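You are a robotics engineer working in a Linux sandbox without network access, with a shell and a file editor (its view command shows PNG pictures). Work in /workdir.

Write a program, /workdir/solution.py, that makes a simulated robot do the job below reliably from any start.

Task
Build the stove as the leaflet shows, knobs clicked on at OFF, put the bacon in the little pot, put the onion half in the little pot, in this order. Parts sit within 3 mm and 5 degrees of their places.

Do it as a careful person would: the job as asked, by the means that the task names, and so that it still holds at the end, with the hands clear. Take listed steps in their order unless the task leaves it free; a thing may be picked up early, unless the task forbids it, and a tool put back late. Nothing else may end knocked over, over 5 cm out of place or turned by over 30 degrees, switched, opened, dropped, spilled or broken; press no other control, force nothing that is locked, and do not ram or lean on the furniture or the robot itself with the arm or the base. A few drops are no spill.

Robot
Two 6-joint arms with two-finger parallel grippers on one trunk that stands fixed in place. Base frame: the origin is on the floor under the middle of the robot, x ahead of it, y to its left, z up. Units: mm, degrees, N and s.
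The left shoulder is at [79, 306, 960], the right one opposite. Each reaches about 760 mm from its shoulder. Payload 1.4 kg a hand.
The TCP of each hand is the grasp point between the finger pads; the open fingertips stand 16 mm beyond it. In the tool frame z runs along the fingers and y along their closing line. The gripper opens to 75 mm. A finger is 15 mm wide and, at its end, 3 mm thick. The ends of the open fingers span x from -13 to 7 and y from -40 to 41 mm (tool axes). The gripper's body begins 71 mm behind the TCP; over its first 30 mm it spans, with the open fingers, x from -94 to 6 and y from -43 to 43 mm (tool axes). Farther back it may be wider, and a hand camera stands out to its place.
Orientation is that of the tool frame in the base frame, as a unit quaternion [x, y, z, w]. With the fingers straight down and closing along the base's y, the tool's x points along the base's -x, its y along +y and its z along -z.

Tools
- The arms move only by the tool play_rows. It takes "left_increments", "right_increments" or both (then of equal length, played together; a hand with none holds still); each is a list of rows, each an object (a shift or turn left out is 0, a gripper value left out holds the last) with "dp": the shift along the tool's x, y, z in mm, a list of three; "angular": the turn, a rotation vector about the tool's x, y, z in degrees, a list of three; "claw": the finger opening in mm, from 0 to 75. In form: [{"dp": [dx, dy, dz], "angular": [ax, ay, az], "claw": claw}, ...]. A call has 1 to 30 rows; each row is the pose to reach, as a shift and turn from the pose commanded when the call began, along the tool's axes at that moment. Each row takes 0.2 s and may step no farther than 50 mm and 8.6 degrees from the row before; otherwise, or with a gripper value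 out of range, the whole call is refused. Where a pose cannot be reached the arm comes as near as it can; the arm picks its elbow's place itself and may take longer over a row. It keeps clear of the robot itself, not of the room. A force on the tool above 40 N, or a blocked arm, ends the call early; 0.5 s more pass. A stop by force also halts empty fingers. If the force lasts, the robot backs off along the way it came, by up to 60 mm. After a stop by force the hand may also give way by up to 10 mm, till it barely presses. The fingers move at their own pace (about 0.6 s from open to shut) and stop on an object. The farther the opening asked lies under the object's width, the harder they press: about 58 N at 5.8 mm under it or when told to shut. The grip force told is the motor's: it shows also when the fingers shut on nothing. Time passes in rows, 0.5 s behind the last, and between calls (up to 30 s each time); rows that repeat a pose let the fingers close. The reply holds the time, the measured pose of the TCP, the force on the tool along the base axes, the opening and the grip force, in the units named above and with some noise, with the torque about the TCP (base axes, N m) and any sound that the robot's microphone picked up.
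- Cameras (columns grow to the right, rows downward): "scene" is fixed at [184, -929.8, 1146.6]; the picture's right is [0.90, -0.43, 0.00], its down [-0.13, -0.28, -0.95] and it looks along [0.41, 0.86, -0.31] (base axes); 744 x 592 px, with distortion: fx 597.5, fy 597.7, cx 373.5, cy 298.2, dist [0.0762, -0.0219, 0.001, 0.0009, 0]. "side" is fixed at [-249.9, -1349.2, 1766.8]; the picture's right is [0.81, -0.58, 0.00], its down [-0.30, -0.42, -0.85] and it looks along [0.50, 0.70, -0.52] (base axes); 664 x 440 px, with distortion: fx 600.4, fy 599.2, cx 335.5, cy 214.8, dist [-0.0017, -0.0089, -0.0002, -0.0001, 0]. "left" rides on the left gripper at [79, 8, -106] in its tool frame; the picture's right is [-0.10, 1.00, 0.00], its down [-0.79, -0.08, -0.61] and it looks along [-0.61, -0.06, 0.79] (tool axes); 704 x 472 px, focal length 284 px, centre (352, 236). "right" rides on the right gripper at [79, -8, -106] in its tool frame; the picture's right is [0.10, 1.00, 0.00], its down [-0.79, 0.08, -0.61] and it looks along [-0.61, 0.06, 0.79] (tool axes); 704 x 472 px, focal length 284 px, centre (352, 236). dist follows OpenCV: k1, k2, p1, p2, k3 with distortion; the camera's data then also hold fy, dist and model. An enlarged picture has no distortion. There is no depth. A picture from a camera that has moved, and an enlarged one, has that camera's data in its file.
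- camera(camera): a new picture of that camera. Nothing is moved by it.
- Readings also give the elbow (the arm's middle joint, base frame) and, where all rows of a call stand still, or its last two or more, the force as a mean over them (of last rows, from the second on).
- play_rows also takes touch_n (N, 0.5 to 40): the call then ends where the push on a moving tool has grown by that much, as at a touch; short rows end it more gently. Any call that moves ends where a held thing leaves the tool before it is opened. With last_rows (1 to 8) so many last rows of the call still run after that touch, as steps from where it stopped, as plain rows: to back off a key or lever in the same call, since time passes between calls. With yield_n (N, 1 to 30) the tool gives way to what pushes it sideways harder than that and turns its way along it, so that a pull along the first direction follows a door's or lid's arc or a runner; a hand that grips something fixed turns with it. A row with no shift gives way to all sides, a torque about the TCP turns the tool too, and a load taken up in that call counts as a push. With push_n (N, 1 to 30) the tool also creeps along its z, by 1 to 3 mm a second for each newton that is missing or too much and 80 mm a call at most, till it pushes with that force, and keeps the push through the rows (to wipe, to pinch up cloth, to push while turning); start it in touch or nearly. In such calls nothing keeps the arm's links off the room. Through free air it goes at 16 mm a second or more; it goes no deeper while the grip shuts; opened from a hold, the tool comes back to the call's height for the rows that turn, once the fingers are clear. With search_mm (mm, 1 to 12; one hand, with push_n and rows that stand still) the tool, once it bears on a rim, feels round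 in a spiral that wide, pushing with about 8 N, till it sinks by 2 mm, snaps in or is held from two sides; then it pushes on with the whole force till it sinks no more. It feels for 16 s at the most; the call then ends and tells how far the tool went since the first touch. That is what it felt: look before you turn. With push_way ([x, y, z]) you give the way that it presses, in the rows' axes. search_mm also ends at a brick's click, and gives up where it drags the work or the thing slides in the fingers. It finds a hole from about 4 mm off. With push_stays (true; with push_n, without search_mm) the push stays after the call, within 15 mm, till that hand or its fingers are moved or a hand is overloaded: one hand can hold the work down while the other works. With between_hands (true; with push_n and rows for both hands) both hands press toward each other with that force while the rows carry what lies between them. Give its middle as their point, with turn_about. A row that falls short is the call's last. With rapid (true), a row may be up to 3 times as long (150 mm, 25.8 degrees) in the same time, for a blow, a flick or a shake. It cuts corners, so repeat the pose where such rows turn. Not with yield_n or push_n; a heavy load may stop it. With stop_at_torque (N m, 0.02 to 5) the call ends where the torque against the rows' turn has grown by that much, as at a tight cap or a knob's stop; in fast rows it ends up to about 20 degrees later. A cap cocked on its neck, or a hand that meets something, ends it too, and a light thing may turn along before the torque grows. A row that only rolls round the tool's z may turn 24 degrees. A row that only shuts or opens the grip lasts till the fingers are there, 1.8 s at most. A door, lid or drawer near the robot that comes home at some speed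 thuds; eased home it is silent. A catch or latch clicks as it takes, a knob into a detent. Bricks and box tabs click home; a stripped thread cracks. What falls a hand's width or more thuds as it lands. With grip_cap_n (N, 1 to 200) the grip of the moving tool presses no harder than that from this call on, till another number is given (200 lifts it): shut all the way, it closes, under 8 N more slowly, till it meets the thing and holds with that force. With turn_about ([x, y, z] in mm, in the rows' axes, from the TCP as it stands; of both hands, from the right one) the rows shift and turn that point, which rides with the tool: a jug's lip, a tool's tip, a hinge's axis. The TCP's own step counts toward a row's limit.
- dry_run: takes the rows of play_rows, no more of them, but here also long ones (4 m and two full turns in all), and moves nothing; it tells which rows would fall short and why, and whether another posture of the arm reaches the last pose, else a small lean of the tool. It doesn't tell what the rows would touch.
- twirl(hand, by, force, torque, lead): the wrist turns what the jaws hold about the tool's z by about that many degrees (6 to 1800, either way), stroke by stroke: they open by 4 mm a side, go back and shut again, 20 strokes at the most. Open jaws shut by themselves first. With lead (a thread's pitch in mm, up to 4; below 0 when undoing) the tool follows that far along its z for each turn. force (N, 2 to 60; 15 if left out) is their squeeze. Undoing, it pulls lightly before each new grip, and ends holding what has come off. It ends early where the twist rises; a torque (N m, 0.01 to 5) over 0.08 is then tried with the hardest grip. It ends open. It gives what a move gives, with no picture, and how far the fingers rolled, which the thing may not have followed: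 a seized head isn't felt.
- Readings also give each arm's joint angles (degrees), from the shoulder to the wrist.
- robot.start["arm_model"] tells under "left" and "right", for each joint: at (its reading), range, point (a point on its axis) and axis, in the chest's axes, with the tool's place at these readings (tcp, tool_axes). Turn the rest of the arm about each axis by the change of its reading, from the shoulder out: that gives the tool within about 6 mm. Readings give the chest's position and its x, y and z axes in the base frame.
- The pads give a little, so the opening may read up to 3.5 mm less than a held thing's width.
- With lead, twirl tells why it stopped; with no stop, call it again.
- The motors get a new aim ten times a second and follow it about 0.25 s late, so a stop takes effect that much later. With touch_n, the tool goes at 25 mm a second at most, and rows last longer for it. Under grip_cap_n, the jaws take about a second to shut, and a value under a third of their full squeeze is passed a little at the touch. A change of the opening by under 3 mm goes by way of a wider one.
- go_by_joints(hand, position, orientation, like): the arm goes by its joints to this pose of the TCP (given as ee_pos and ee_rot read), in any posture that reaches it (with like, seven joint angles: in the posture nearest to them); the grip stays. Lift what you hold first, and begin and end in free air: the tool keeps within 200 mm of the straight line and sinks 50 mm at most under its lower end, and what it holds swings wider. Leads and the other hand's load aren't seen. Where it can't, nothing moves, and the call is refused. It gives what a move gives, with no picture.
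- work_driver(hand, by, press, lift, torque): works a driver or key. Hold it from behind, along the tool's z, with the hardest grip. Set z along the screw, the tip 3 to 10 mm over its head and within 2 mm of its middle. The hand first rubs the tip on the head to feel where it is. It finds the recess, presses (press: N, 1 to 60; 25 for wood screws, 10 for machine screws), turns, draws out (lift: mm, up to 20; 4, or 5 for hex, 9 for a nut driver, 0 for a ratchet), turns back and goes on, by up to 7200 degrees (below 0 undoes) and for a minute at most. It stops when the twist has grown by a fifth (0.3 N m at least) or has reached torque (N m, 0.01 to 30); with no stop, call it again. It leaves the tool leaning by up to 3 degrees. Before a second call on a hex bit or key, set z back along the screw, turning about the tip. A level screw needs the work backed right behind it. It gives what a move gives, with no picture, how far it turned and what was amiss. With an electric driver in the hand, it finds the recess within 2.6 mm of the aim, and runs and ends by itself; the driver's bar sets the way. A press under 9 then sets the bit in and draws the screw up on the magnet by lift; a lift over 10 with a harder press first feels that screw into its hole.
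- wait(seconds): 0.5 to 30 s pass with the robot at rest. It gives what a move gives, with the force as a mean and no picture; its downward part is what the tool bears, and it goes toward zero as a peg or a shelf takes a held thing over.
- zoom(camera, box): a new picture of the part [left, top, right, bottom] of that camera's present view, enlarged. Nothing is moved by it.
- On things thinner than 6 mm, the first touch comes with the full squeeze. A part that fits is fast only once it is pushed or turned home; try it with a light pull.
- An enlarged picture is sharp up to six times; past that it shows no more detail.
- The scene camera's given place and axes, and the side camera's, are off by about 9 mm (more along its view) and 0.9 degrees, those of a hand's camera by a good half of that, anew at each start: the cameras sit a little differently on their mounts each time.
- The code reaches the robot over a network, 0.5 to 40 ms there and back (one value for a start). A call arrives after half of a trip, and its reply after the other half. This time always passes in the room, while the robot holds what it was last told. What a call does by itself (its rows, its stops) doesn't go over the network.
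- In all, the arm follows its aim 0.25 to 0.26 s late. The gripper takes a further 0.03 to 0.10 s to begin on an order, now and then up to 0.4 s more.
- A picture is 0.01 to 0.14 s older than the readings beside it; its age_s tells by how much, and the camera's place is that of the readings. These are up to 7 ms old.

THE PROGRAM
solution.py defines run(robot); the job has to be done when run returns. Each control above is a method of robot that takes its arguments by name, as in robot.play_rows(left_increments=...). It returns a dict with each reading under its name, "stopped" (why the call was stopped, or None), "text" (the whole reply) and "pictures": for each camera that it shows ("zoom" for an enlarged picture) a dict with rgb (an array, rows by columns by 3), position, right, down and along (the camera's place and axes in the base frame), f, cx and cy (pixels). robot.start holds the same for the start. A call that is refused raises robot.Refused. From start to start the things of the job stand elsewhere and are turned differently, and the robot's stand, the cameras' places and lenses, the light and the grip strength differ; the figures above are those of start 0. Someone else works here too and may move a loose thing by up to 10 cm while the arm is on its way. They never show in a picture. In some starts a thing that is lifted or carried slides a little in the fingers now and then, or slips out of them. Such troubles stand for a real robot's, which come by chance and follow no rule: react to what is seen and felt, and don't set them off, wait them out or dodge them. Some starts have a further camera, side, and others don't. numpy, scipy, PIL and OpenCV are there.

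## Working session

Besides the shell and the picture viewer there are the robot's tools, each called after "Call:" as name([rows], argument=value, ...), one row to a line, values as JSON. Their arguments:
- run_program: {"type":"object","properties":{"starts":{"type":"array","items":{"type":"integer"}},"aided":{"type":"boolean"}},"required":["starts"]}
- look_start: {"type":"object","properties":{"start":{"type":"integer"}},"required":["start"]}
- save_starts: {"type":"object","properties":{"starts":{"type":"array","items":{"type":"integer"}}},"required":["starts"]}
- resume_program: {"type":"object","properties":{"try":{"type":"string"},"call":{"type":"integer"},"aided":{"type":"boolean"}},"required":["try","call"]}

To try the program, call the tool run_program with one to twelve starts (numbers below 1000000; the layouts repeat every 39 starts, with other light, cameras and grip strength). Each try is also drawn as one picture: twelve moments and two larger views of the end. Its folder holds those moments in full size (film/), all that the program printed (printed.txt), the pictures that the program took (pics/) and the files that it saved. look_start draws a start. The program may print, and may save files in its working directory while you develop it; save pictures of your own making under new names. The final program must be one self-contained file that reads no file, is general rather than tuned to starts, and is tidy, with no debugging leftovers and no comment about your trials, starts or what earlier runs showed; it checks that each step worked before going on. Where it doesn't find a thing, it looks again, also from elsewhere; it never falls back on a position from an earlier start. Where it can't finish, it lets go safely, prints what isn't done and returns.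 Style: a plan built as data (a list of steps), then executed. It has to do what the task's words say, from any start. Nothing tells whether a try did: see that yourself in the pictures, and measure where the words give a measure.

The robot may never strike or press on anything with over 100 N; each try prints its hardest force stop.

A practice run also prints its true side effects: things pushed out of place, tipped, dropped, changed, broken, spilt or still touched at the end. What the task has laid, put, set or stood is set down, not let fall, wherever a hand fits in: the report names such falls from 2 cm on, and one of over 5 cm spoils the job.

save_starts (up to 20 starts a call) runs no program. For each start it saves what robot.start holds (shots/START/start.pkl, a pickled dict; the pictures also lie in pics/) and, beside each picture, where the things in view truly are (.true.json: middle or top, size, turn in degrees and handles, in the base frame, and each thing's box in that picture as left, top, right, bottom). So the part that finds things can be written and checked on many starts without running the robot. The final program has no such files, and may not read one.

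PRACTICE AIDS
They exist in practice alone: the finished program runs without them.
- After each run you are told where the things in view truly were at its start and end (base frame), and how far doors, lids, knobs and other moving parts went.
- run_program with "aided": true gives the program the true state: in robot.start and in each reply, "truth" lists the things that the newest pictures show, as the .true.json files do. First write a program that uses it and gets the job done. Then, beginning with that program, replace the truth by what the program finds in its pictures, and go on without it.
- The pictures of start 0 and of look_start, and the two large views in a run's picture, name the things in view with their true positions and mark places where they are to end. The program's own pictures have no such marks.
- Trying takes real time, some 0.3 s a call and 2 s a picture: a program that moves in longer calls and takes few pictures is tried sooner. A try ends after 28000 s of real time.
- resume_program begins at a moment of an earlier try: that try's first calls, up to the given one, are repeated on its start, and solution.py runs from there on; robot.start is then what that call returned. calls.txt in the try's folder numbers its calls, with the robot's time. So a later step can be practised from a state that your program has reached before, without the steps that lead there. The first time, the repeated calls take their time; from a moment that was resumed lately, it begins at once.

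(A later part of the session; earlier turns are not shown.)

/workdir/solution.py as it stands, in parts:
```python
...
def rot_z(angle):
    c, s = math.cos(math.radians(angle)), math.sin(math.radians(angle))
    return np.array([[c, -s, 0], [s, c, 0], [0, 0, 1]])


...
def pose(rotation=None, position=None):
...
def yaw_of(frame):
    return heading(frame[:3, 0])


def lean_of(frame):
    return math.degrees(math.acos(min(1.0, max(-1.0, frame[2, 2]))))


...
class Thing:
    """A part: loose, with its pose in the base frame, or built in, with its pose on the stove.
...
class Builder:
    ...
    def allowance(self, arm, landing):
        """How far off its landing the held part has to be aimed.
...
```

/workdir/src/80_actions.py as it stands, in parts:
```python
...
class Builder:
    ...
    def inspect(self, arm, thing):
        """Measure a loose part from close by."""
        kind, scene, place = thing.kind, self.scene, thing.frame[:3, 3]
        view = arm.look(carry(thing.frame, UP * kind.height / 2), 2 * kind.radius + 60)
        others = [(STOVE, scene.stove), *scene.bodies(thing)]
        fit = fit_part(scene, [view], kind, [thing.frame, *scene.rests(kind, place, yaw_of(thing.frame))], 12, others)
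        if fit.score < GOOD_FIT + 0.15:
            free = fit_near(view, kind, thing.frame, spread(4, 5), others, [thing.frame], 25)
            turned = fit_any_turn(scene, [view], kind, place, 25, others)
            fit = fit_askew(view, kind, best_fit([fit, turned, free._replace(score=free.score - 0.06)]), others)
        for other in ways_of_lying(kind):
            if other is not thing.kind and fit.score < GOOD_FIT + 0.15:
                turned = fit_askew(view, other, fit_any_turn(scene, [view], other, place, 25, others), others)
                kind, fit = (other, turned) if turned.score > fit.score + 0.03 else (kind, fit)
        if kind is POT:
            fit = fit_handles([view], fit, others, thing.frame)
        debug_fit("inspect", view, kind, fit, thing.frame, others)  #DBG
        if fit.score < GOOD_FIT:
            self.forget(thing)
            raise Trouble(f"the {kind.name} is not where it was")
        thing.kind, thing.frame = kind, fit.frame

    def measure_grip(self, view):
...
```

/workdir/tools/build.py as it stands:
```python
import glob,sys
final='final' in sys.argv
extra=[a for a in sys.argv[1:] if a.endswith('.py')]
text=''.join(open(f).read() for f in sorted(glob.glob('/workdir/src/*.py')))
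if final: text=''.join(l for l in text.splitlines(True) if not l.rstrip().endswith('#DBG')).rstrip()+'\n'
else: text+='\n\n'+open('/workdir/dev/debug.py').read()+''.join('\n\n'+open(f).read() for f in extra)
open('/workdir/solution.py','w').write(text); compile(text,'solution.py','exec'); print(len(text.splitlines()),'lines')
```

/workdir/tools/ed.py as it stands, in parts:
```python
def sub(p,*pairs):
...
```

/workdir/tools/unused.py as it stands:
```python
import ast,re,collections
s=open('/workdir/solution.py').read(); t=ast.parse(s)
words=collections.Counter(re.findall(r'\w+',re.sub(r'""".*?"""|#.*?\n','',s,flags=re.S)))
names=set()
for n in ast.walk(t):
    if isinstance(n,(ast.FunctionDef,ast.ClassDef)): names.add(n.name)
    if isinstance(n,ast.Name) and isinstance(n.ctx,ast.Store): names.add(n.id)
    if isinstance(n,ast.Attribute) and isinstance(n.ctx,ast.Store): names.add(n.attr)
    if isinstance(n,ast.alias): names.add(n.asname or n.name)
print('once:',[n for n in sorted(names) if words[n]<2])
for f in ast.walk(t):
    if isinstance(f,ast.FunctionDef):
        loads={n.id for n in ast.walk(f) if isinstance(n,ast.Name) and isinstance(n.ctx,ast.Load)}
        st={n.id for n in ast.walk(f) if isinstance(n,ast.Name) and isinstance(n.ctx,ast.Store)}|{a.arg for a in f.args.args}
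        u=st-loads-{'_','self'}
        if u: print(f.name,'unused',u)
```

```bash
cd /workdir/tools && python - <<'EOF'
from ed import sub
sub('80_actions.py',
('''        thing.kind, thing.frame = kind, fit.frame
''','''        flat = pose(rot_z(yaw_of(fit.frame)), fit.frame[:3, 3])
        thing.kind, thing.frame = kind, flat if lean_of(fit.frame) < 2 else fit.frame
'''))
EOF
cd /workdir; python tools/build.py final; python tools/unused.py; awk 'length>120' solution.py | wc -l; grep -n -i "debug\|DBG\|start [0-9]\|trial\|run [0-9]\|open(\|truth" solution.py; head -20 solution.py; python -m pyflakes solution.py 2>/dev/null; cat tools/endchk.py | head -30
```

```text
2139 lines
once: ['run']
colour_match unused {'total'}
0
"""Build the table stove as its leaflet shows, then put the bacon and the onion half in the little pot."""

import itertools
import math
import re
from collections import namedtuple

import cv2
import numpy as np
from scipy.ndimage import maximum_filter
from scipy.spatial.transform import Rotation


# ---------------------------------------------------------------- geometry

UP = np.array([0.0, 0.0, 1.0])


def turn(vector):
    """Rotation matrix of a rotation vector given in degrees."""
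"""end state by the last truths that the aided looks logged"""
exec(open('/workdir/dev/load.py').read())
for d in sorted(sum((glob.glob(f'/workdir/runs/{p}') for p in sys.argv[1:]),[])):
    run=d.split('/')[-1]; L=getlog(run); out=[]
    T=L['looks'][-1]['truth'] or []
    st=[t for t in T if t['name']=='table stove']; p=[t for t in T if t['name']=='little pot']
    if st and p:
        S=pose(rot_z(st[0]['yaw']),(*st[0]['centre'][:2],792)); off=carry(inverse(S),p[0]['centre'])[:2]-BURNERS[1]
        print(run,'pot',off,'%.1f'%length(off),'yaw',wrap(p[0]['yaw']-st[0]['yaw'],180))
```

```bash
cd /workdir; grep -n "def colour_match" -A28 solution.py
rm -rf src_035; cp -r src src_035
```

```text
631:def colour_match(views, probes, origins, yaws):
632-    """How well the views bear out a thing, from 0 to 1, by yaw and by the rows and columns of its origins.
633-
634-    probes lists (points, colours); colours that begin with "not" are to be absent.
635-    """
636-    match = np.ones((len(yaws), *origins.shape[:2]))
637-    for points, colours in probes:
638-        sums = np.zeros((*match.shape, 2))
639-        for view in views:
640-            free = np.float32(view.blind == 0)
641-            share = sum(colour_maps(view)[name] / np.float32(255) for name in colours.split() if name != "not")
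642-            image = np.dstack([free * (1 - share if colours.startswith("not") else share), free])
643-            local = carry(inverse(view.frame), origins).astype(np.float32)[:, :, None]
644-            nearness = np.minimum((300 / np.linalg.norm(local, axis=3)) ** 3, 1.5)
645-            for total, yaw in zip(sums, yaws):
646-                pixels = view.pixels(local + np.float32(points @ rot_z(yaw).T @ view.frame[:3, :3]))
647-                samples = cv2.remap(image, np.float32(pixels).reshape(len(origins), -1, 2), None, cv2.INTER_NEAREST)
648-                total += samples.reshape(pixels.shape).mean(2) * nearness
649-        match *= (sums[..., 0] + 0.003) / (sums[..., 1] + 0.03)
650-    return match
651-
652-
653-def floor_grid(low, high, step):
654-    """Points of a grid between two corners, as rows by columns by (x, y)."""
655-    return np.dstack(np.meshgrid(*[np.arange(a, b, step) for a, b in zip(low, high)], indexing="ij"))
656-
657-
658-def outline_match(views, outline, origins, yaws):
659-    """How well the views bear out a level outline, given by its corners, in the same form as colour_match."""
```

Call:
run_program(starts=[29,30,31,32,33,34,35,36,37,38])

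```text
start 29: the program ran to its end; ended at 1051 s after 523 calls; force stops 0; side effects: none; picture: runs/036_start29/film.png
truly, at the start (base frame, mm): table stove middle [635.0, 75.0, 775.0], turned -90.0 degrees; alloy ring base middle [450.0, 326.0, 758.0], turned -7.0 degrees; brass flame ring middle [579.0, 300.0, 755.0], turned 20.0 degrees; black flame cover middle [543.0, -151.0, 756.0], turned 177.0 degrees; pan support middle [494.0, 527.0, 772.0], turned 85.0 degrees; alloy ring base middle [477.0, 226.0, 749.0], turned -2.0 degrees; brass flame ring middle [469.0, 12.0, 746.0], turned 96.0 degrees; black flame cover middle [433.0, -161.0, 753.0], turned -103.0 degrees; pan support middle [670.0, 448.0, 774.0], turned -45.0 degrees; little pot middle [673.0, -291.0, 777.0], turned -89.0 degrees; stove knob middle [402.0, -262.0, 753.0], turned 65.0 degrees; stove knob middle [531.0, -241.0, 762.0], turned -50.0 degrees; bacon middle [491.0, -392.0, 758.0], turned -13.0 degrees; little pot top [673.0, -291.0, 753.0], turned 91.0 degrees; onion half middle [562.0, -361.0, 763.0], turned -38.0 degrees; stove grate board middle [600.0, 390.0, 759.0], turned -90.0 degrees
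truly, at the end (base frame, mm): table stove middle [635.0, 75.0, 775.0], turned -90.0 degrees; alloy ring base middle [663.0, 156.0, 806.0], turned -32.0 degrees; brass flame ring middle [663.0, -7.0, 815.0], turned -69.0 degrees; black flame cover middle [662.0, 156.0, 823.0], turned -174.0 degrees; pan support middle [662.0, 157.0, 817.0], turned 1.0 degrees; alloy ring base middle [664.0, -7.0, 806.0], turned -34.0 degrees; brass flame ring middle [663.0, 156.0, 815.0], turned 115.0 degrees; black flame cover middle [663.0, -7.0, 823.0], turned -84.0 degrees; pan support middle [663.0, -6.0, 817.0], turned -90.0 degrees; little pot middle [662.0, -7.0, 870.0], turned -91.0 degrees; stove knob middle [559.0, 30.0, 809.0], turned -89.0 degrees; stove knob middle [559.0, 120.0, 809.0], turned -90.0 degrees; bacon middle [687.0, -14.0, 859.0], turned 27.0 degrees; little pot top [662.0, -7.0, 846.0], turned 89.0 degrees; onion half middle [642.0, -16.0, 860.0], turned -3.0 degrees; stove grate board middle [600.0, 390.0, 759.0], turned -90.0 degrees
the brass ring is not where it was
the right arm did not get there: stopped in row 9 (right hand): the held thing left the tool; the commanded pose is now the measured one
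the fingers did not get round the black cover
the little pot does not sit right
the little pot does not sit right
the little pot does not sit right
the little pot does not show in the hand as it was taken

start 30: the program ran to its end; ended at 567 s after 275 calls; force stops 0; side effects: none; picture: runs/036_start30/film.png
truly, at the start (base frame, mm): table stove middle [535.0, 125.0, 775.0], turned -90.0 degrees; alloy ring base middle [318.0, 136.0, 749.0], turned 49.0 degrees; brass flame ring middle [556.0, 341.0, 755.0], turned 19.0 degrees; black flame cover middle [484.0, -111.0, 756.0], turned 84.0 degrees; pan support middle [382.0, 500.0, 774.0], turned 117.0 degrees; alloy ring base middle [358.0, 248.0, 749.0], turned -35.0 degrees; brass flame ring middle [360.0, 20.0, 746.0], turned -32.0 degrees; black flame cover middle [581.0, -161.0, 756.0], turned 85.0 degrees; pan support middle [570.0, 498.0, 774.0], turned -45.0 degrees; little pot middle [571.0, -341.0, 774.0], turned 65.0 degrees; stove knob middle [357.0, -143.0, 762.0], turned -162.0 degrees; stove knob middle [514.0, -182.0, 762.0], turned -82.0 degrees; bacon middle [362.0, -315.0, 762.0], turned -131.0 degrees; little pot top [571.0, -337.0, 751.0], turned -115.0 degrees; onion half middle [426.0, -236.0, 763.0], turned -116.0 degrees; stove grate board middle [500.0, 440.0, 759.0], turned -90.0 degrees
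truly, at the end (base frame, mm): table stove middle [535.0, 125.0, 775.0], turned -90.0 degrees; alloy ring base middle [562.0, 207.0, 806.0], turned 65.0 degrees; brass flame ring middle [564.0, 43.0, 815.0], turned 10.0 degrees; black flame cover middle [562.0, 206.0, 823.0], turned 115.0 degrees; pan support middle [563.0, 208.0, 817.0], turned 0.0 degrees; alloy ring base middle [563.0, 43.0, 806.0], turned -64.0 degrees; brass flame ring middle [562.0, 206.0, 815.0], turned -11.0 degrees; black flame cover middle [564.0, 43.0, 823.0], turned 105.0 degrees; pan support middle [562.0, 44.0, 817.0], turned -90.0 degrees; little pot middle [563.0, 44.0, 870.0], turned 90.0 degrees; stove knob middle [459.0, 170.0, 809.0], turned -92.0 degrees; stove knob middle [459.0, 80.0, 809.0], turned -91.0 degrees; bacon middle [578.0, 61.0, 859.0], turned -142.0 degrees; little pot top [563.0, 44.0, 846.0], turned -90.0 degrees; onion half middle [574.0, 17.0, 860.0], turned -115.0 degrees; stove grate board middle [500.0, 440.0, 759.0], turned -90.0 degrees
the alloy base is not where it was

start 31: the program ran to its end; ended at 646 s after 297 calls; force stops 0; side effects: none; picture: runs/036_start31/film.png
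truly, at the start (base frame, mm): table stove middle [538.0, 223.0, 775.0], turned -90.0 degrees; alloy ring base middle [370.0, 310.0, 749.0], turned 163.0 degrees; brass flame ring middle [580.0, 455.0, 755.0], turned -90.0 degrees; black flame cover middle [361.0, 200.0, 747.0], turned 53.0 degrees; pan support middle [371.0, 585.0, 774.0], turned -3.0 degrees; alloy ring base middle [477.0, 455.0, 758.0], turned -90.0 degrees; brass flame ring middle [354.0, 15.0, 755.0], turned 135.0 degrees; black flame cover middle [458.0, -7.0, 756.0], turned 86.0 degrees; pan support middle [570.0, 598.0, 774.0], turned -45.0 degrees; little pot middle [585.0, -186.0, 777.0], turned 94.0 degrees; stove knob middle [318.0, -65.0, 753.0], turned 10.0 degrees; stove knob middle [433.0, -83.0, 762.0], turned 112.0 degrees; bacon middle [341.0, -204.0, 762.0], turned 179.0 degrees; little pot top [585.0, -186.0, 753.0], turned -86.0 degrees; onion half middle [390.0, -273.0, 754.0], turned 107.0 degrees; little pot board middle [500.0, -90.0, 759.0], turned -90.0 degrees
truly, at the end (base frame, mm): table stove middle [538.0, 223.0, 775.0], turned -90.0 degrees; alloy ring base middle [566.0, 304.0, 806.0], turned 162.0 degrees; brass flame ring middle [566.0, 141.0, 815.0], turned -132.0 degrees; black flame cover middle [566.0, 141.0, 823.0], turned 52.0 degrees; pan support middle [565.0, 304.0, 817.0], turned -90.0 degrees; alloy ring base middle [566.0, 141.0, 806.0], turned -131.0 degrees; brass flame ring middle [567.0, 304.0, 815.0], turned 164.0 degrees; black flame cover middle [567.0, 304.0, 823.0], turned 124.0 degrees; pan support middle [566.0, 142.0, 817.0], turned -90.0 degrees; little pot middle [567.0, 142.0, 870.0], turned 88.0 degrees; stove knob middle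 [462.0, 178.0, 809.0], turned -89.0 degrees; stove knob middle [462.0, 268.0, 809.0], turned -92.0 degrees; bacon middle [590.0, 135.0, 859.0], turned -108.0 degrees; little pot top [567.0, 142.0, 846.0], turned -92.0 degrees; onion half middle [550.0, 145.0, 860.0], turned -174.0 degrees; stove grate board middle [500.0, 540.0, 759.0], turned -90.0 degrees
truly, parts that move: green mailer front wall turns from 90 (shut) to 0 (open) degrees: 0 at the start, 0 to 0 on the way, 0 at the end

start 32: the program ran to its end; ended at 638 s after 295 calls; force stops 0; side effects: none; picture: runs/036_start32/film.png
truly, at the start (base frame, mm): table stove middle [435.0, 275.0, 775.0], turned -90.0 degrees; alloy ring base middle [222.0, 530.0, 755.0], turned -52.0 degrees; brass flame ring middle [283.0, 430.0, 746.0], turned 103.0 degrees; black flame cover middle [370.0, 52.0, 756.0], turned -90.0 degrees; pan support middle [293.0, 677.0, 774.0], turned -98.0 degrees; alloy ring base middle [449.0, 509.0, 758.0], turned 133.0 degrees; brass flame ring middle [241.0, 240.0, 746.0], turned -96.0 degrees; black flame cover middle [260.0, 73.0, 756.0], turned -156.0 degrees; pan support middle [461.0, 677.0, 774.0], turned -17.0 degrees; little pot middle [485.0, -182.0, 775.0], turned 175.0 degrees; stove knob middle [218.0, -96.0, 753.0], turned 94.0 degrees; stove knob middle [343.0, -28.0, 762.0], turned -90.0 degrees; bacon middle [299.0, -213.0, 753.0], turned 119.0 degrees; little pot top [485.0, -179.0, 752.0], turned -5.0 degrees; onion half middle [312.0, -101.0, 763.0], turned -48.0 degrees; little pot board middle [400.0, -40.0, 759.0], turned -90.0 degrees
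truly, at the end (base frame, mm): table stove middle [435.0, 275.0, 775.0], turned -90.0 degrees; alloy ring base middle [462.0, 357.0, 806.0], turned -41.0 degrees; brass flame ring middle [463.0, 357.0, 815.0], turned 34.0 degrees; black flame cover middle [463.0, 356.0, 823.0], turned -36.0 degrees; pan support middle [463.0, 358.0, 817.0], turned -90.0 degrees; alloy ring base middle [463.0, 194.0, 806.0], turned 84.0 degrees; brass flame ring middle [462.0, 193.0, 815.0], turned -76.0 degrees; black flame cover middle [462.0, 193.0, 823.0], turned -104.0 degrees; pan support middle [463.0, 194.0, 817.0], turned -90.0 degrees; little pot middle [462.0, 194.0, 870.0], turned -91.0 degrees; stove knob middle [359.0, 230.0, 809.0], turned -91.0 degrees; stove knob middle [359.0, 320.0, 809.0], turned -91.0 degrees; bacon middle [491.0, 185.0, 859.0], turned 168.0 degrees; little pot top [462.0, 194.0, 846.0], turned 89.0 degrees; onion half middle [444.0, 198.0, 860.0], turned 43.0 degrees; stove grate board middle [400.0, 590.0, 759.0], turned -90.0 degrees
the left arm did not get there: out of reach
the fingers did not close on the black cover
the black cover is not where it was

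start 33: the program ran to its end; ended at 578 s after 297 calls; force stops 0; side effects: none; picture: runs/036_start33/film.png
truly, at the start (base frame, mm): table stove middle [485.0, 225.0, 775.0], turned -90.0 degrees; alloy ring base middle [305.0, 376.0, 749.0], turned 13.0 degrees; brass flame ring middle [555.0, 459.0, 755.0], turned 99.0 degrees; black flame cover middle [367.0, -286.0, 747.0], turned -5.0 degrees; pan support middle [349.0, 612.0, 774.0], turned -45.0 degrees; alloy ring base middle [325.0, 266.0, 749.0], turned 71.0 degrees; brass flame ring middle [315.0, 114.0, 746.0], turned 138.0 degrees; black flame cover middle [500.0, -10.0, 756.0], turned -102.0 degrees; pan support middle [507.0, 612.0, 774.0], turned -45.0 degrees; little pot middle [518.0, -138.0, 777.0], turned -90.0 degrees; stove knob middle [280.0, -104.0, 759.0], turned -115.0 degrees; stove knob middle [388.0, -28.0, 762.0], turned -4.0 degrees; bacon middle [284.0, -165.0, 761.0], turned 151.0 degrees; little pot top [518.0, -138.0, 753.0], turned 90.0 degrees; onion half middle [412.0, -149.0, 763.0], turned 123.0 degrees; little pot board middle [450.0, -90.0, 759.0], turned -90.0 degrees
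truly, at the end (base frame, mm): table stove middle [485.0, 225.0, 775.0], turned -90.0 degrees; alloy ring base middle [512.0, 307.0, 806.0], turned 14.0 degrees; brass flame ring middle [513.0, 143.0, 815.0], turned 71.0 degrees; black flame cover middle [513.0, 143.0, 823.0], turned 25.0 degrees; pan support middle [512.0, 308.0, 817.0], turned -180.0 degrees; alloy ring base middle [513.0, 143.0, 806.0], turned 52.0 degrees; brass flame ring middle [513.0, 306.0, 815.0], turned 180.0 degrees; black flame cover middle [513.0, 306.0, 823.0], turned -62.0 degrees; pan support middle [512.0, 144.0, 817.0], turned -90.0 degrees; little pot middle [512.0, 142.0, 870.0], turned -90.0 degrees; stove knob middle [409.0, 180.0, 809.0], turned -88.0 degrees; stove knob middle [409.0, 270.0, 809.0], turned -89.0 degrees; bacon middle [530.0, 137.0, 859.0], turned -113.0 degrees; little pot top [512.0, 142.0, 846.0], turned 90.0 degrees; onion half middle [483.0, 137.0, 860.0], turned -59.0 degrees; stove grate board middle [437.0, 554.0, 759.0], turned -90.0 degrees
the black cover does not sit right

start 34: the program ran to its end; ended at 507 s after 261 calls; force stops 0; side effects: none; picture: runs/036_start34/film.png
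truly, at the start (base frame, mm): table stove middle [435.0, 275.0, 775.0], turned -90.0 degrees; alloy ring base middle [269.0, 345.0, 749.0], turned -109.0 degrees; brass flame ring middle [414.0, 582.0, 755.0], turned 82.0 degrees; black flame cover middle [344.0, 48.0, 756.0], turned 46.0 degrees; pan support middle [264.0, 672.0, 774.0], turned -111.0 degrees; alloy ring base middle [271.0, 511.0, 758.0], turned 60.0 degrees; brass flame ring middle [265.0, 142.0, 746.0], turned -25.0 degrees; black flame cover middle [519.0, 37.0, 756.0], turned -152.0 degrees; pan support middle [445.0, 713.0, 774.0], turned -165.0 degrees; little pot middle [472.0, -102.0, 777.0], turned -92.0 degrees; stove knob middle [218.0, 8.0, 753.0], turned 47.0 degrees; stove knob middle [349.0, -37.0, 762.0], turned -92.0 degrees; bacon middle [312.0, -149.0, 762.0], turned -45.0 degrees; little pot top [472.0, -102.0, 753.0], turned 88.0 degrees; onion half middle [346.0, -88.0, 763.0], turned 92.0 degrees; little pot board middle [406.0, -51.0, 759.0], turned -92.0 degrees
truly, at the end (base frame, mm): table stove middle [435.0, 275.0, 775.0], turned -90.0 degrees; alloy ring base middle [463.0, 193.0, 806.0], turned 151.0 degrees; brass flame ring middle [463.0, 193.0, 815.0], turned 23.0 degrees; black flame cover middle [463.0, 193.0, 823.0], turned 66.0 degrees; pan support middle [462.0, 358.0, 817.0], turned -90.0 degrees; alloy ring base middle [462.0, 357.0, 806.0], turned -10.0 degrees; brass flame ring middle [462.0, 357.0, 815.0], turned 66.0 degrees; black flame cover middle [462.0, 357.0, 823.0], turned -111.0 degrees; pan support middle [463.0, 194.0, 817.0], turned 90.0 degrees; little pot middle [463.0, 193.0, 870.0], turned -89.0 degrees; stove knob middle [359.0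, 230.0, 809.0], turned -91.0 degrees; stove knob middle [359.0, 320.0, 809.0], turned -89.0 degrees; bacon middle [491.0, 187.0, 859.0], turned -19.0 degrees; little pot top [463.0, 193.0, 846.0], turned 91.0 degrees; onion half middle [446.0, 199.0, 860.0], turned 123.0 degrees; stove grate board middle [390.0, 594.0, 759.0], turned -90.0 degrees

start 35: the program ran to its end; ended at 549 s after 262 calls; force stops 0; side effects: none; picture: runs/036_start35/film.png
truly, at the start (base frame, mm): table stove middle [485.0, 175.0, 775.0], turned -90.0 degrees; alloy ring base middle [275.0, 359.0, 755.0], turned 127.0 degrees; brass flame ring middle [428.0, 390.0, 755.0], turned 78.0 degrees; black flame cover middle [303.0, 93.0, 747.0], turned 75.0 degrees; pan support middle [331.0, 590.0, 773.0], turned 71.0 degrees; alloy ring base middle [289.0, 264.0, 749.0], turned 166.0 degrees; brass flame ring middle [408.0, -41.0, 755.0], turned -30.0 degrees; black flame cover middle [318.0, -11.0, 756.0], turned 115.0 degrees; pan support middle [520.0, 548.0, 774.0], turned -45.0 degrees; little pot middle [530.0, -279.0, 776.0], turned -114.0 degrees; stove knob middle [271.0, -116.0, 753.0], turned -39.0 degrees; stove knob middle [417.0, -133.0, 762.0], turned -96.0 degrees; bacon middle [310.0, -218.0, 762.0], turned -156.0 degrees; little pot top [530.0, -275.0, 752.0], turned 66.0 degrees; onion half middle [305.0, -328.0, 754.0], turned -86.0 degrees; little pot board middle [450.0, -140.0, 759.0], turned -90.0 degrees
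truly, at the end (base frame, mm): table stove middle [485.0, 175.0, 775.0], turned -90.0 degrees; alloy ring base middle [513.0, 94.0, 806.0], turned -32.0 degrees; brass flame ring middle [513.0, 94.0, 815.0], turned 48.0 degrees; black flame cover middle [513.0, 93.0, 823.0], turned 105.0 degrees; pan support middle [513.0, 258.0, 817.0], turned 0.0 degrees; alloy ring base middle [512.0, 257.0, 806.0], turned -134.0 degrees; brass flame ring middle [513.0, 257.0, 815.0], turned 10.0 degrees; black flame cover middle [513.0, 257.0, 823.0], turned -175.0 degrees; pan support middle [513.0, 94.0, 817.0], turned -90.0 degrees; little pot middle [513.0, 93.0, 870.0], turned -92.0 degrees; stove knob middle [409.0, 130.0, 809.0], turned -91.0 degrees; stove knob middle [409.0, 220.0, 809.0], turned -90.0 degrees; bacon middle [539.0, 86.0, 859.0], turned -109.0 degrees; little pot top [513.0, 93.0, 846.0], turned 88.0 degrees; onion half middle [492.0, 99.0, 860.0], turned 46.0 degrees; stove grate board middle [450.0, 490.0, 759.0], turned -90.0 degrees

start 36: the program ran to its end; ended at 625 s after 302 calls; force stops 0; side effects: none; picture: runs/036_start36/film.png
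truly, at the start (base frame, mm): table stove middle [468.0, 218.0, 775.0], turned -1.0 degrees; alloy ring base middle [277.0, 513.0, 755.0], turned -79.0 degrees; brass flame ring middle [590.0, 406.0, 746.0], turned -50.0 degrees; black flame cover middle [378.0, -210.0, 747.0], turned -179.0 degrees; pan support middle [362.0, 648.0, 774.0], turned -45.0 degrees; alloy ring base middle [422.0, 381.0, 749.0], turned -109.0 degrees; brass flame ring middle [292.0, 53.0, 755.0], turned 116.0 degrees; black flame cover middle [512.0, 52.0, 756.0], turned -90.0 degrees; pan support middle [520.0, 648.0, 774.0], turned -45.0 degrees; little pot middle [517.0, -187.0, 775.0], turned -110.0 degrees; stove knob middle [280.0, -16.0, 759.0], turned 116.0 degrees; stove knob middle [420.0, 6.0, 762.0], turned -139.0 degrees; bacon middle [292.0, -182.0, 759.0], turned 153.0 degrees; little pot top [517.0, -183.0, 751.0], turned 70.0 degrees; onion half middle [367.0, -108.0, 763.0], turned 132.0 degrees; little pot board middle [450.0, -40.0, 759.0], turned -90.0 degrees
truly, at the end (base frame, mm): table stove middle [468.0, 218.0, 775.0], turned -1.0 degrees; alloy ring base middle [550.0, 244.0, 806.0], turned -101.0 degrees; brass flame ring middle [386.0, 248.0, 815.0], turned -72.0 degrees; black flame cover middle [551.0, 244.0, 823.0], turned -132.0 degrees; pan support middle [386.0, 249.0, 817.0], turned 179.0 degrees; alloy ring base middle [386.0, 248.0, 806.0], turned -162.0 degrees; brass flame ring middle [551.0, 243.0, 815.0], turned 153.0 degrees; black flame cover middle [386.0, 248.0, 823.0], turned -56.0 degrees; pan support middle [551.0, 245.0, 817.0], turned -91.0 degrees; little pot middle [550.0, 244.0, 870.0], turned -2.0 degrees; stove knob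 middle [511.0, 141.0, 809.0], turned -1.0 degrees; stove knob middle [421.0, 143.0, 809.0], turned -1.0 degrees; bacon middle [578.0, 238.0, 859.0], turned -99.0 degrees; little pot top [550.0, 244.0, 846.0], turned 178.0 degrees; onion half middle [531.0, 248.0, 860.0], turned 172.0 degrees; stove grate board middle [450.0, 590.0, 759.0], turned -90.0 degrees
the black cover is not where it was
the left arm did not get there: stopped in row 9 (left hand): the held thing left the tool; the commanded pose is now the measured one
the little pot does not sit right

start 37: the program ran to its end; ended at 573 s after 270 calls; force stops 0; side effects: none; picture: runs/036_start37/film.png
truly, at the start (base frame, mm): table stove middle [485.0, 175.0, 775.0], turned -90.0 degrees; alloy ring base middle [312.0, 180.0, 749.0], turned 66.0 degrees; brass flame ring middle [307.0, 275.0, 746.0], turned -76.0 degrees; black flame cover middle [560.0, -116.0, 756.0], turned -91.0 degrees; pan support middle [313.0, 619.0, 772.0], turned -34.0 degrees; alloy ring base middle [307.0, 398.0, 758.0], turned -101.0 degrees; brass flame ring middle [314.0, 16.0, 746.0], turned 160.0 degrees; black flame cover middle [529.0, -42.0, 756.0], turned -8.0 degrees; pan support middle [515.0, 569.0, 774.0], turned -43.0 degrees; little pot middle [528.0, -244.0, 777.0], turned 92.0 degrees; stove knob middle [267.0, -73.0, 753.0], turned 160.0 degrees; stove knob middle [393.0, -128.0, 762.0], turned -90.0 degrees; bacon middle [322.0, -145.0, 762.0], turned 161.0 degrees; little pot top [528.0, -244.0, 753.0], turned -88.0 degrees; onion half middle [386.0, -245.0, 763.0], turned 97.0 degrees; little pot board middle [450.0, -140.0, 759.0], turned -90.0 degrees
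truly, at the end (base frame, mm): table stove middle [485.0, 175.0, 775.0], turned -90.0 degrees; alloy ring base middle [512.0, 257.0, 806.0], turned 86.0 degrees; brass flame ring middle [513.0, 256.0, 815.0], turned -57.0 degrees; black flame cover middle [514.0, 93.0, 823.0], turned -42.0 degrees; pan support middle [513.0, 258.0, 817.0], turned -180.0 degrees; alloy ring base middle [513.0, 93.0, 806.0], turned -161.0 degrees; brass flame ring middle [514.0, 93.0, 815.0], turned -141.0 degrees; black flame cover middle [513.0, 256.0, 823.0], turned 30.0 degrees; pan support middle [513.0, 94.0, 817.0], turned -90.0 degrees; little pot middle [512.0, 93.0, 870.0], turned 88.0 degrees; stove knob middle [409.0, 130.0, 809.0], turned -89.0 degrees; stove knob middle [409.0, 220.0, 809.0], turned -89.0 degrees; bacon middle [538.0, 86.0, 859.0], turned -109.0 degrees; little pot top [512.0, 93.0, 846.0], turned -92.0 degrees; onion half middle [494.0, 97.0, 860.0], turned -152.0 degrees; stove grate board middle [447.0, 509.0, 759.0], turned -88.0 degrees
the black cover is not where it was

start 38: the program ran to its end; ended at 591 s after 288 calls; force stops 0; side effects: none; picture: runs/036_start38/film.png
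truly, at the start (base frame, mm): table stove middle [441.0, 222.0, 775.0], turned -89.0 degrees; alloy ring base middle [261.0, 336.0, 749.0], turned 93.0 degrees; brass flame ring middle [480.0, 455.0, 755.0], turned -90.0 degrees; black flame cover middle [276.0, 84.0, 747.0], turned -7.0 degrees; pan support middle [275.0, 675.0, 771.0], turned -46.0 degrees; alloy ring base middle [335.0, 442.0, 758.0], turned -119.0 degrees; brass flame ring middle [259.0, 233.0, 746.0], turned -80.0 degrees; black flame cover middle [275.0, -274.0, 747.0], turned -54.0 degrees; pan support middle [470.0, 598.0, 774.0], turned -45.0 degrees; little pot middle [490.0, -154.0, 777.0], turned -101.0 degrees; stove knob middle [298.0, 10.0, 762.0], turned 162.0 degrees; stove knob middle [397.0, -6.0, 762.0], turned 24.0 degrees; bacon middle [215.0, -102.0, 753.0], turned -179.0 degrees; little pot top [490.0, -154.0, 753.0], turned 79.0 degrees; onion half middle [364.0, -195.0, 763.0], turned -33.0 degrees; stove grate board middle [400.0, 540.0, 759.0], turned -90.0 degrees
truly, at the end (base frame, mm): table stove middle [441.0, 222.0, 775.0], turned -89.0 degrees; alloy ring base middle [470.0, 141.0, 806.0], turned 4.0 degrees; brass flame ring middle [467.0, 305.0, 815.0], turned -109.0 degrees; black flame cover middle [467.0, 305.0, 823.0], turned 74.0 degrees; pan support middle [468.0, 306.0, 817.0], turned -89.0 degrees; alloy ring base middle [468.0, 305.0, 806.0], turned -157.0 degrees; brass flame ring middle [469.0, 141.0, 815.0], turned -108.0 degrees; black flame cover middle [469.0, 142.0, 823.0], turned -2.0 degrees; pan support middle [470.0, 142.0, 817.0], turned -89.0 degrees; little pot middle [470.0, 143.0, 870.0], turned -88.0 degrees; stove knob middle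 [365.0, 266.0, 809.0], turned -87.0 degrees; stove knob middle [366.0, 176.0, 809.0], turned -91.0 degrees; bacon middle [465.0, 169.0, 859.0], turned 109.0 degrees; little pot top [470.0, 143.0, 846.0], turned 92.0 degrees; onion half middle [478.0, 124.0, 860.0], turned -33.0 degrees; stove grate board middle [400.0, 540.0, 759.0], turned -90.0 degrees
the little pot does not sit right
```

View /workdir/runs/036_start29/film.png

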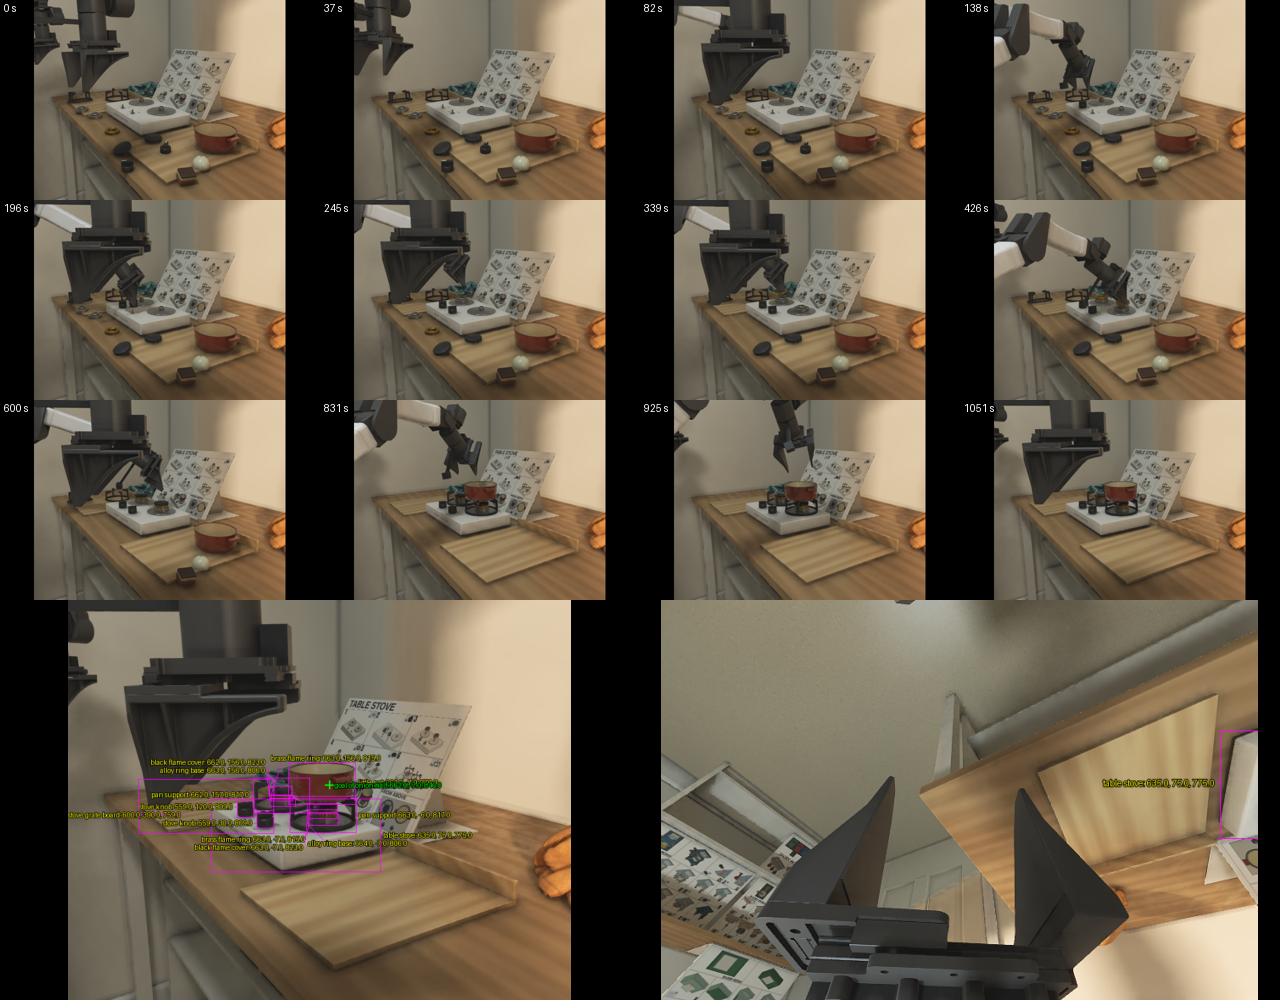

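```bash
cd /workdir; ls runs/036_start29 runs/036_start29/film; ls runs/036_start29/pics | wc -l; head -5 runs/036_start29/calls.txt | cut -c1-200; cat runs/036_start29/printed.txt; for s in 29 30 31 32 33 34 35 36 37 38; do cmp solution.py runs/036_start$s/solution.py; done
```

```text
runs/036_start29:
calls.txt
film
film.png
pics
printed.txt
solution.py

runs/036_start29/film:
00_0s.png
01_37s.png
02_82s.png
03_138s.png
04_196s.png
05_245s.png
06_339s.png
07_426s.png
08_600s.png
09_831s.png
10_925s.png
11_1051s.png
204
1 1.1 s go_by_joints
2 2.3 s go_by_joints
3 4.2 s play_rows
4 4.2 s camera
5 6.4 s play_rows
the brass ring is not where it was
the right arm did not get there: stopped in row 9 (right hand): the held thing left the tool; the commanded pose is now the measured one
the fingers did not get round the black cover
the little pot does not sit right
the little pot does not sit right
the little pot does not sit right
the little pot does not show in the hand as it was taken
```

```bash
cd /workdir; ls runs/036_start29/pics | grep png | tail -42 | tr '\n' ' '; python - <<'EOF'
import cv2,glob,numpy as np
fs=sorted(glob.glob('/workdir/runs/036_start29/pics/*.png'))[-40:]
ims=[]
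for f in fs:
    im=cv2.imread(f); im=cv2.resize(im,(240,161),interpolation=cv2.INTER_AREA)
    cv2.putText(im,f.split('/')[-1][:9],(3,14),0,.5,(0,255,0),1); ims.append(im)
cv2.imwrite('/workdir/view/m29.png',np.vstack([np.hstack(ims[i:i+8]) for i in range(0,40,8)]))
EOF
grep -n "camera\|zoom" runs/036_start29/calls.txt | tail -40 | awk '{printf "%s@%s ", $1,$2}'
```

```text
316_left.png 321_zoom.png 325_right.png 339_zoom.png 344_left.png 353_left.png 356_zoom.png 361_left.png 372_left.png 375_zoom.png 380_left.png 390_left.png 392_zoom.png 398_zoom.png 402_right.png 415_zoom.png 417_zoom.png 420_zoom.png 425_right.png 435_zoom.png 438_zoom.png 444_right.png 453_zoom.png 455_zoom.png 457_zoom.png 459_zoom.png 465_zoom.png 470_right.png 481_zoom.png 483_zoom.png 489_zoom.png 494_right.png 508_zoom.png 510_zoom.png 513_zoom.png 518_zoom.png 524_right.png 544_zoom.png 551_right.png 561_right.png 572_zoom.png 574_zoom.png 285:285@552.2 298:298@580.4 303:303@590.1 311:311@599.7 314:314@606.8 319:319@617.6 330:330@630.7 332:332@635.2 337:337@645.9 347:347@658.5 349:349@663.8 354:354@677.7 358:358@688.2 370:370@710.1 372:372@715.1 375:375@726.5 380:380@741.2 389:389@758.7 392:392@772.2 397:397@788.4 406:406@804.5 408:408@809.5 410:410@814.2 412:412@820.6 417:417@831.4 422:422@843.1 433:433@861.6 435:435@866.6 440:440@877.8 445:445@888.0 459:459@913.4 461:461@918.1 463:463@924.9 468:468@936.2 474:474@947.5 493:493@986.8 500:500@1000.4 510:510@1018.3 520:520@1038.1 522:522@1044.0 
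```

View /workdir/view/m29.png

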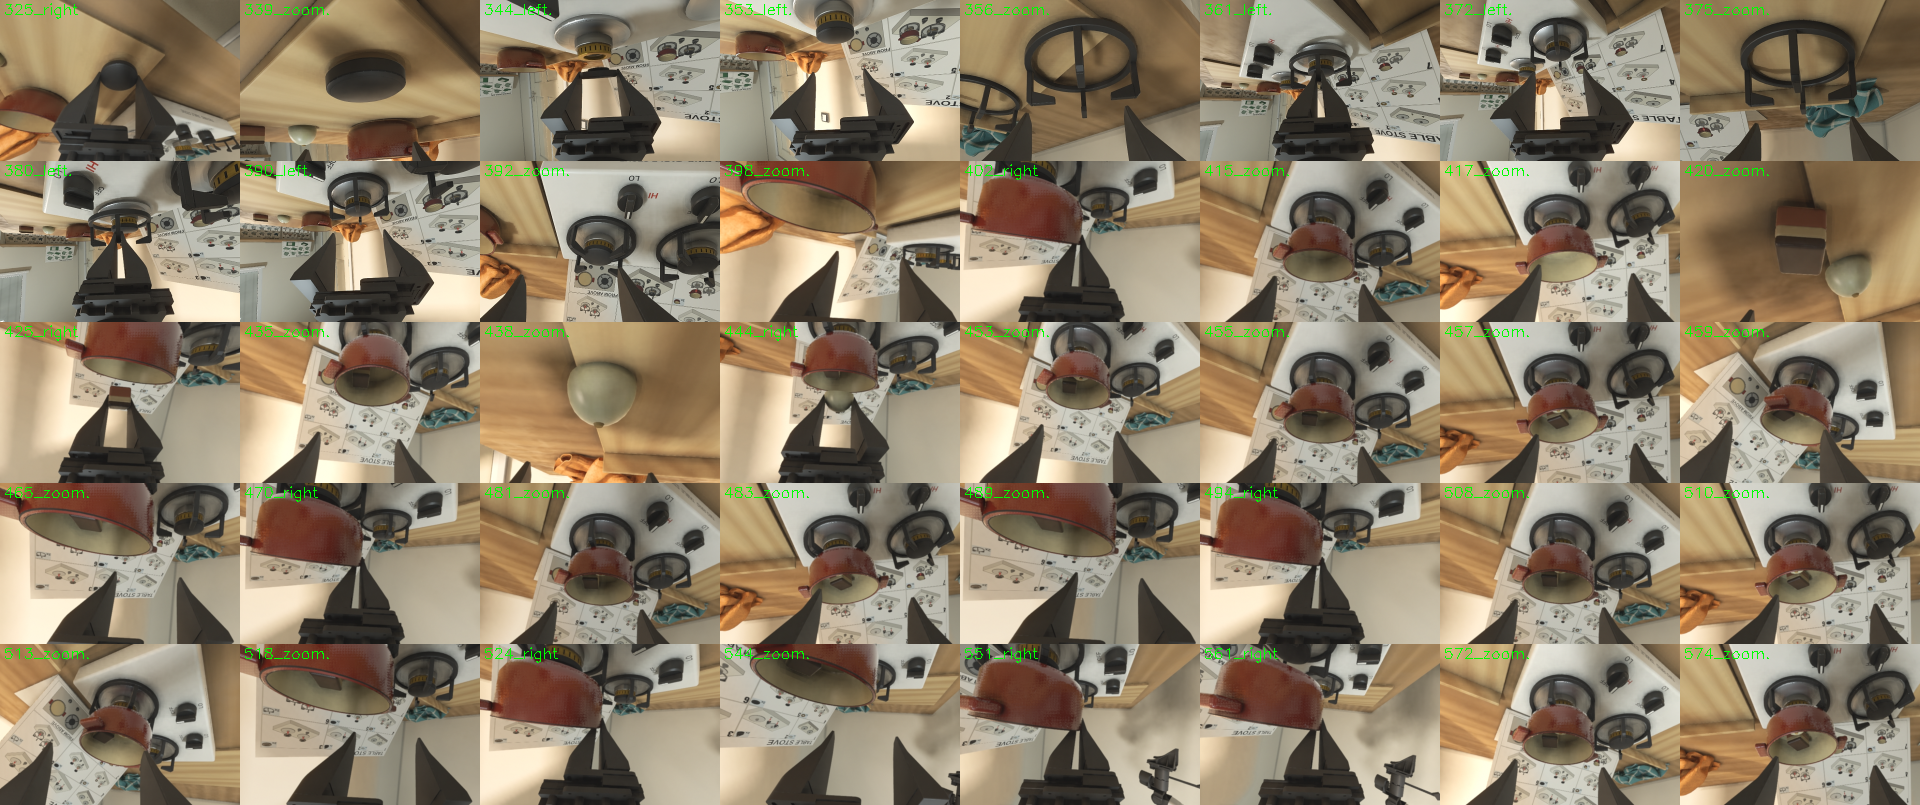

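```bash
cd /workdir; cp solution.py /workdir/final_036.py
python - <<'EOF'
import cv2,glob,numpy as np
rows=[]
for s in (36,38):
    fs=sorted(glob.glob(f'/workdir/runs/036_start{s}/pics/*.png'))[-16:]
    ims=[]
    for f in fs:
        im=cv2.imread(f); im=cv2.resize(im,(180,121),interpolation=cv2.INTER_AREA)
        cv2.putText(im,f'{s}:'+f.split('/')[-1][:5],(3,14),0,.5,(0,255,0),1); ims.append(im)
    rows+=[np.hstack(ims[:8]),np.hstack(ims[8:])]
cv2.imwrite('/workdir/view/m36.png',np.vstack(rows))
EOF
python tools/build.py
```

```text
2218 lines
```

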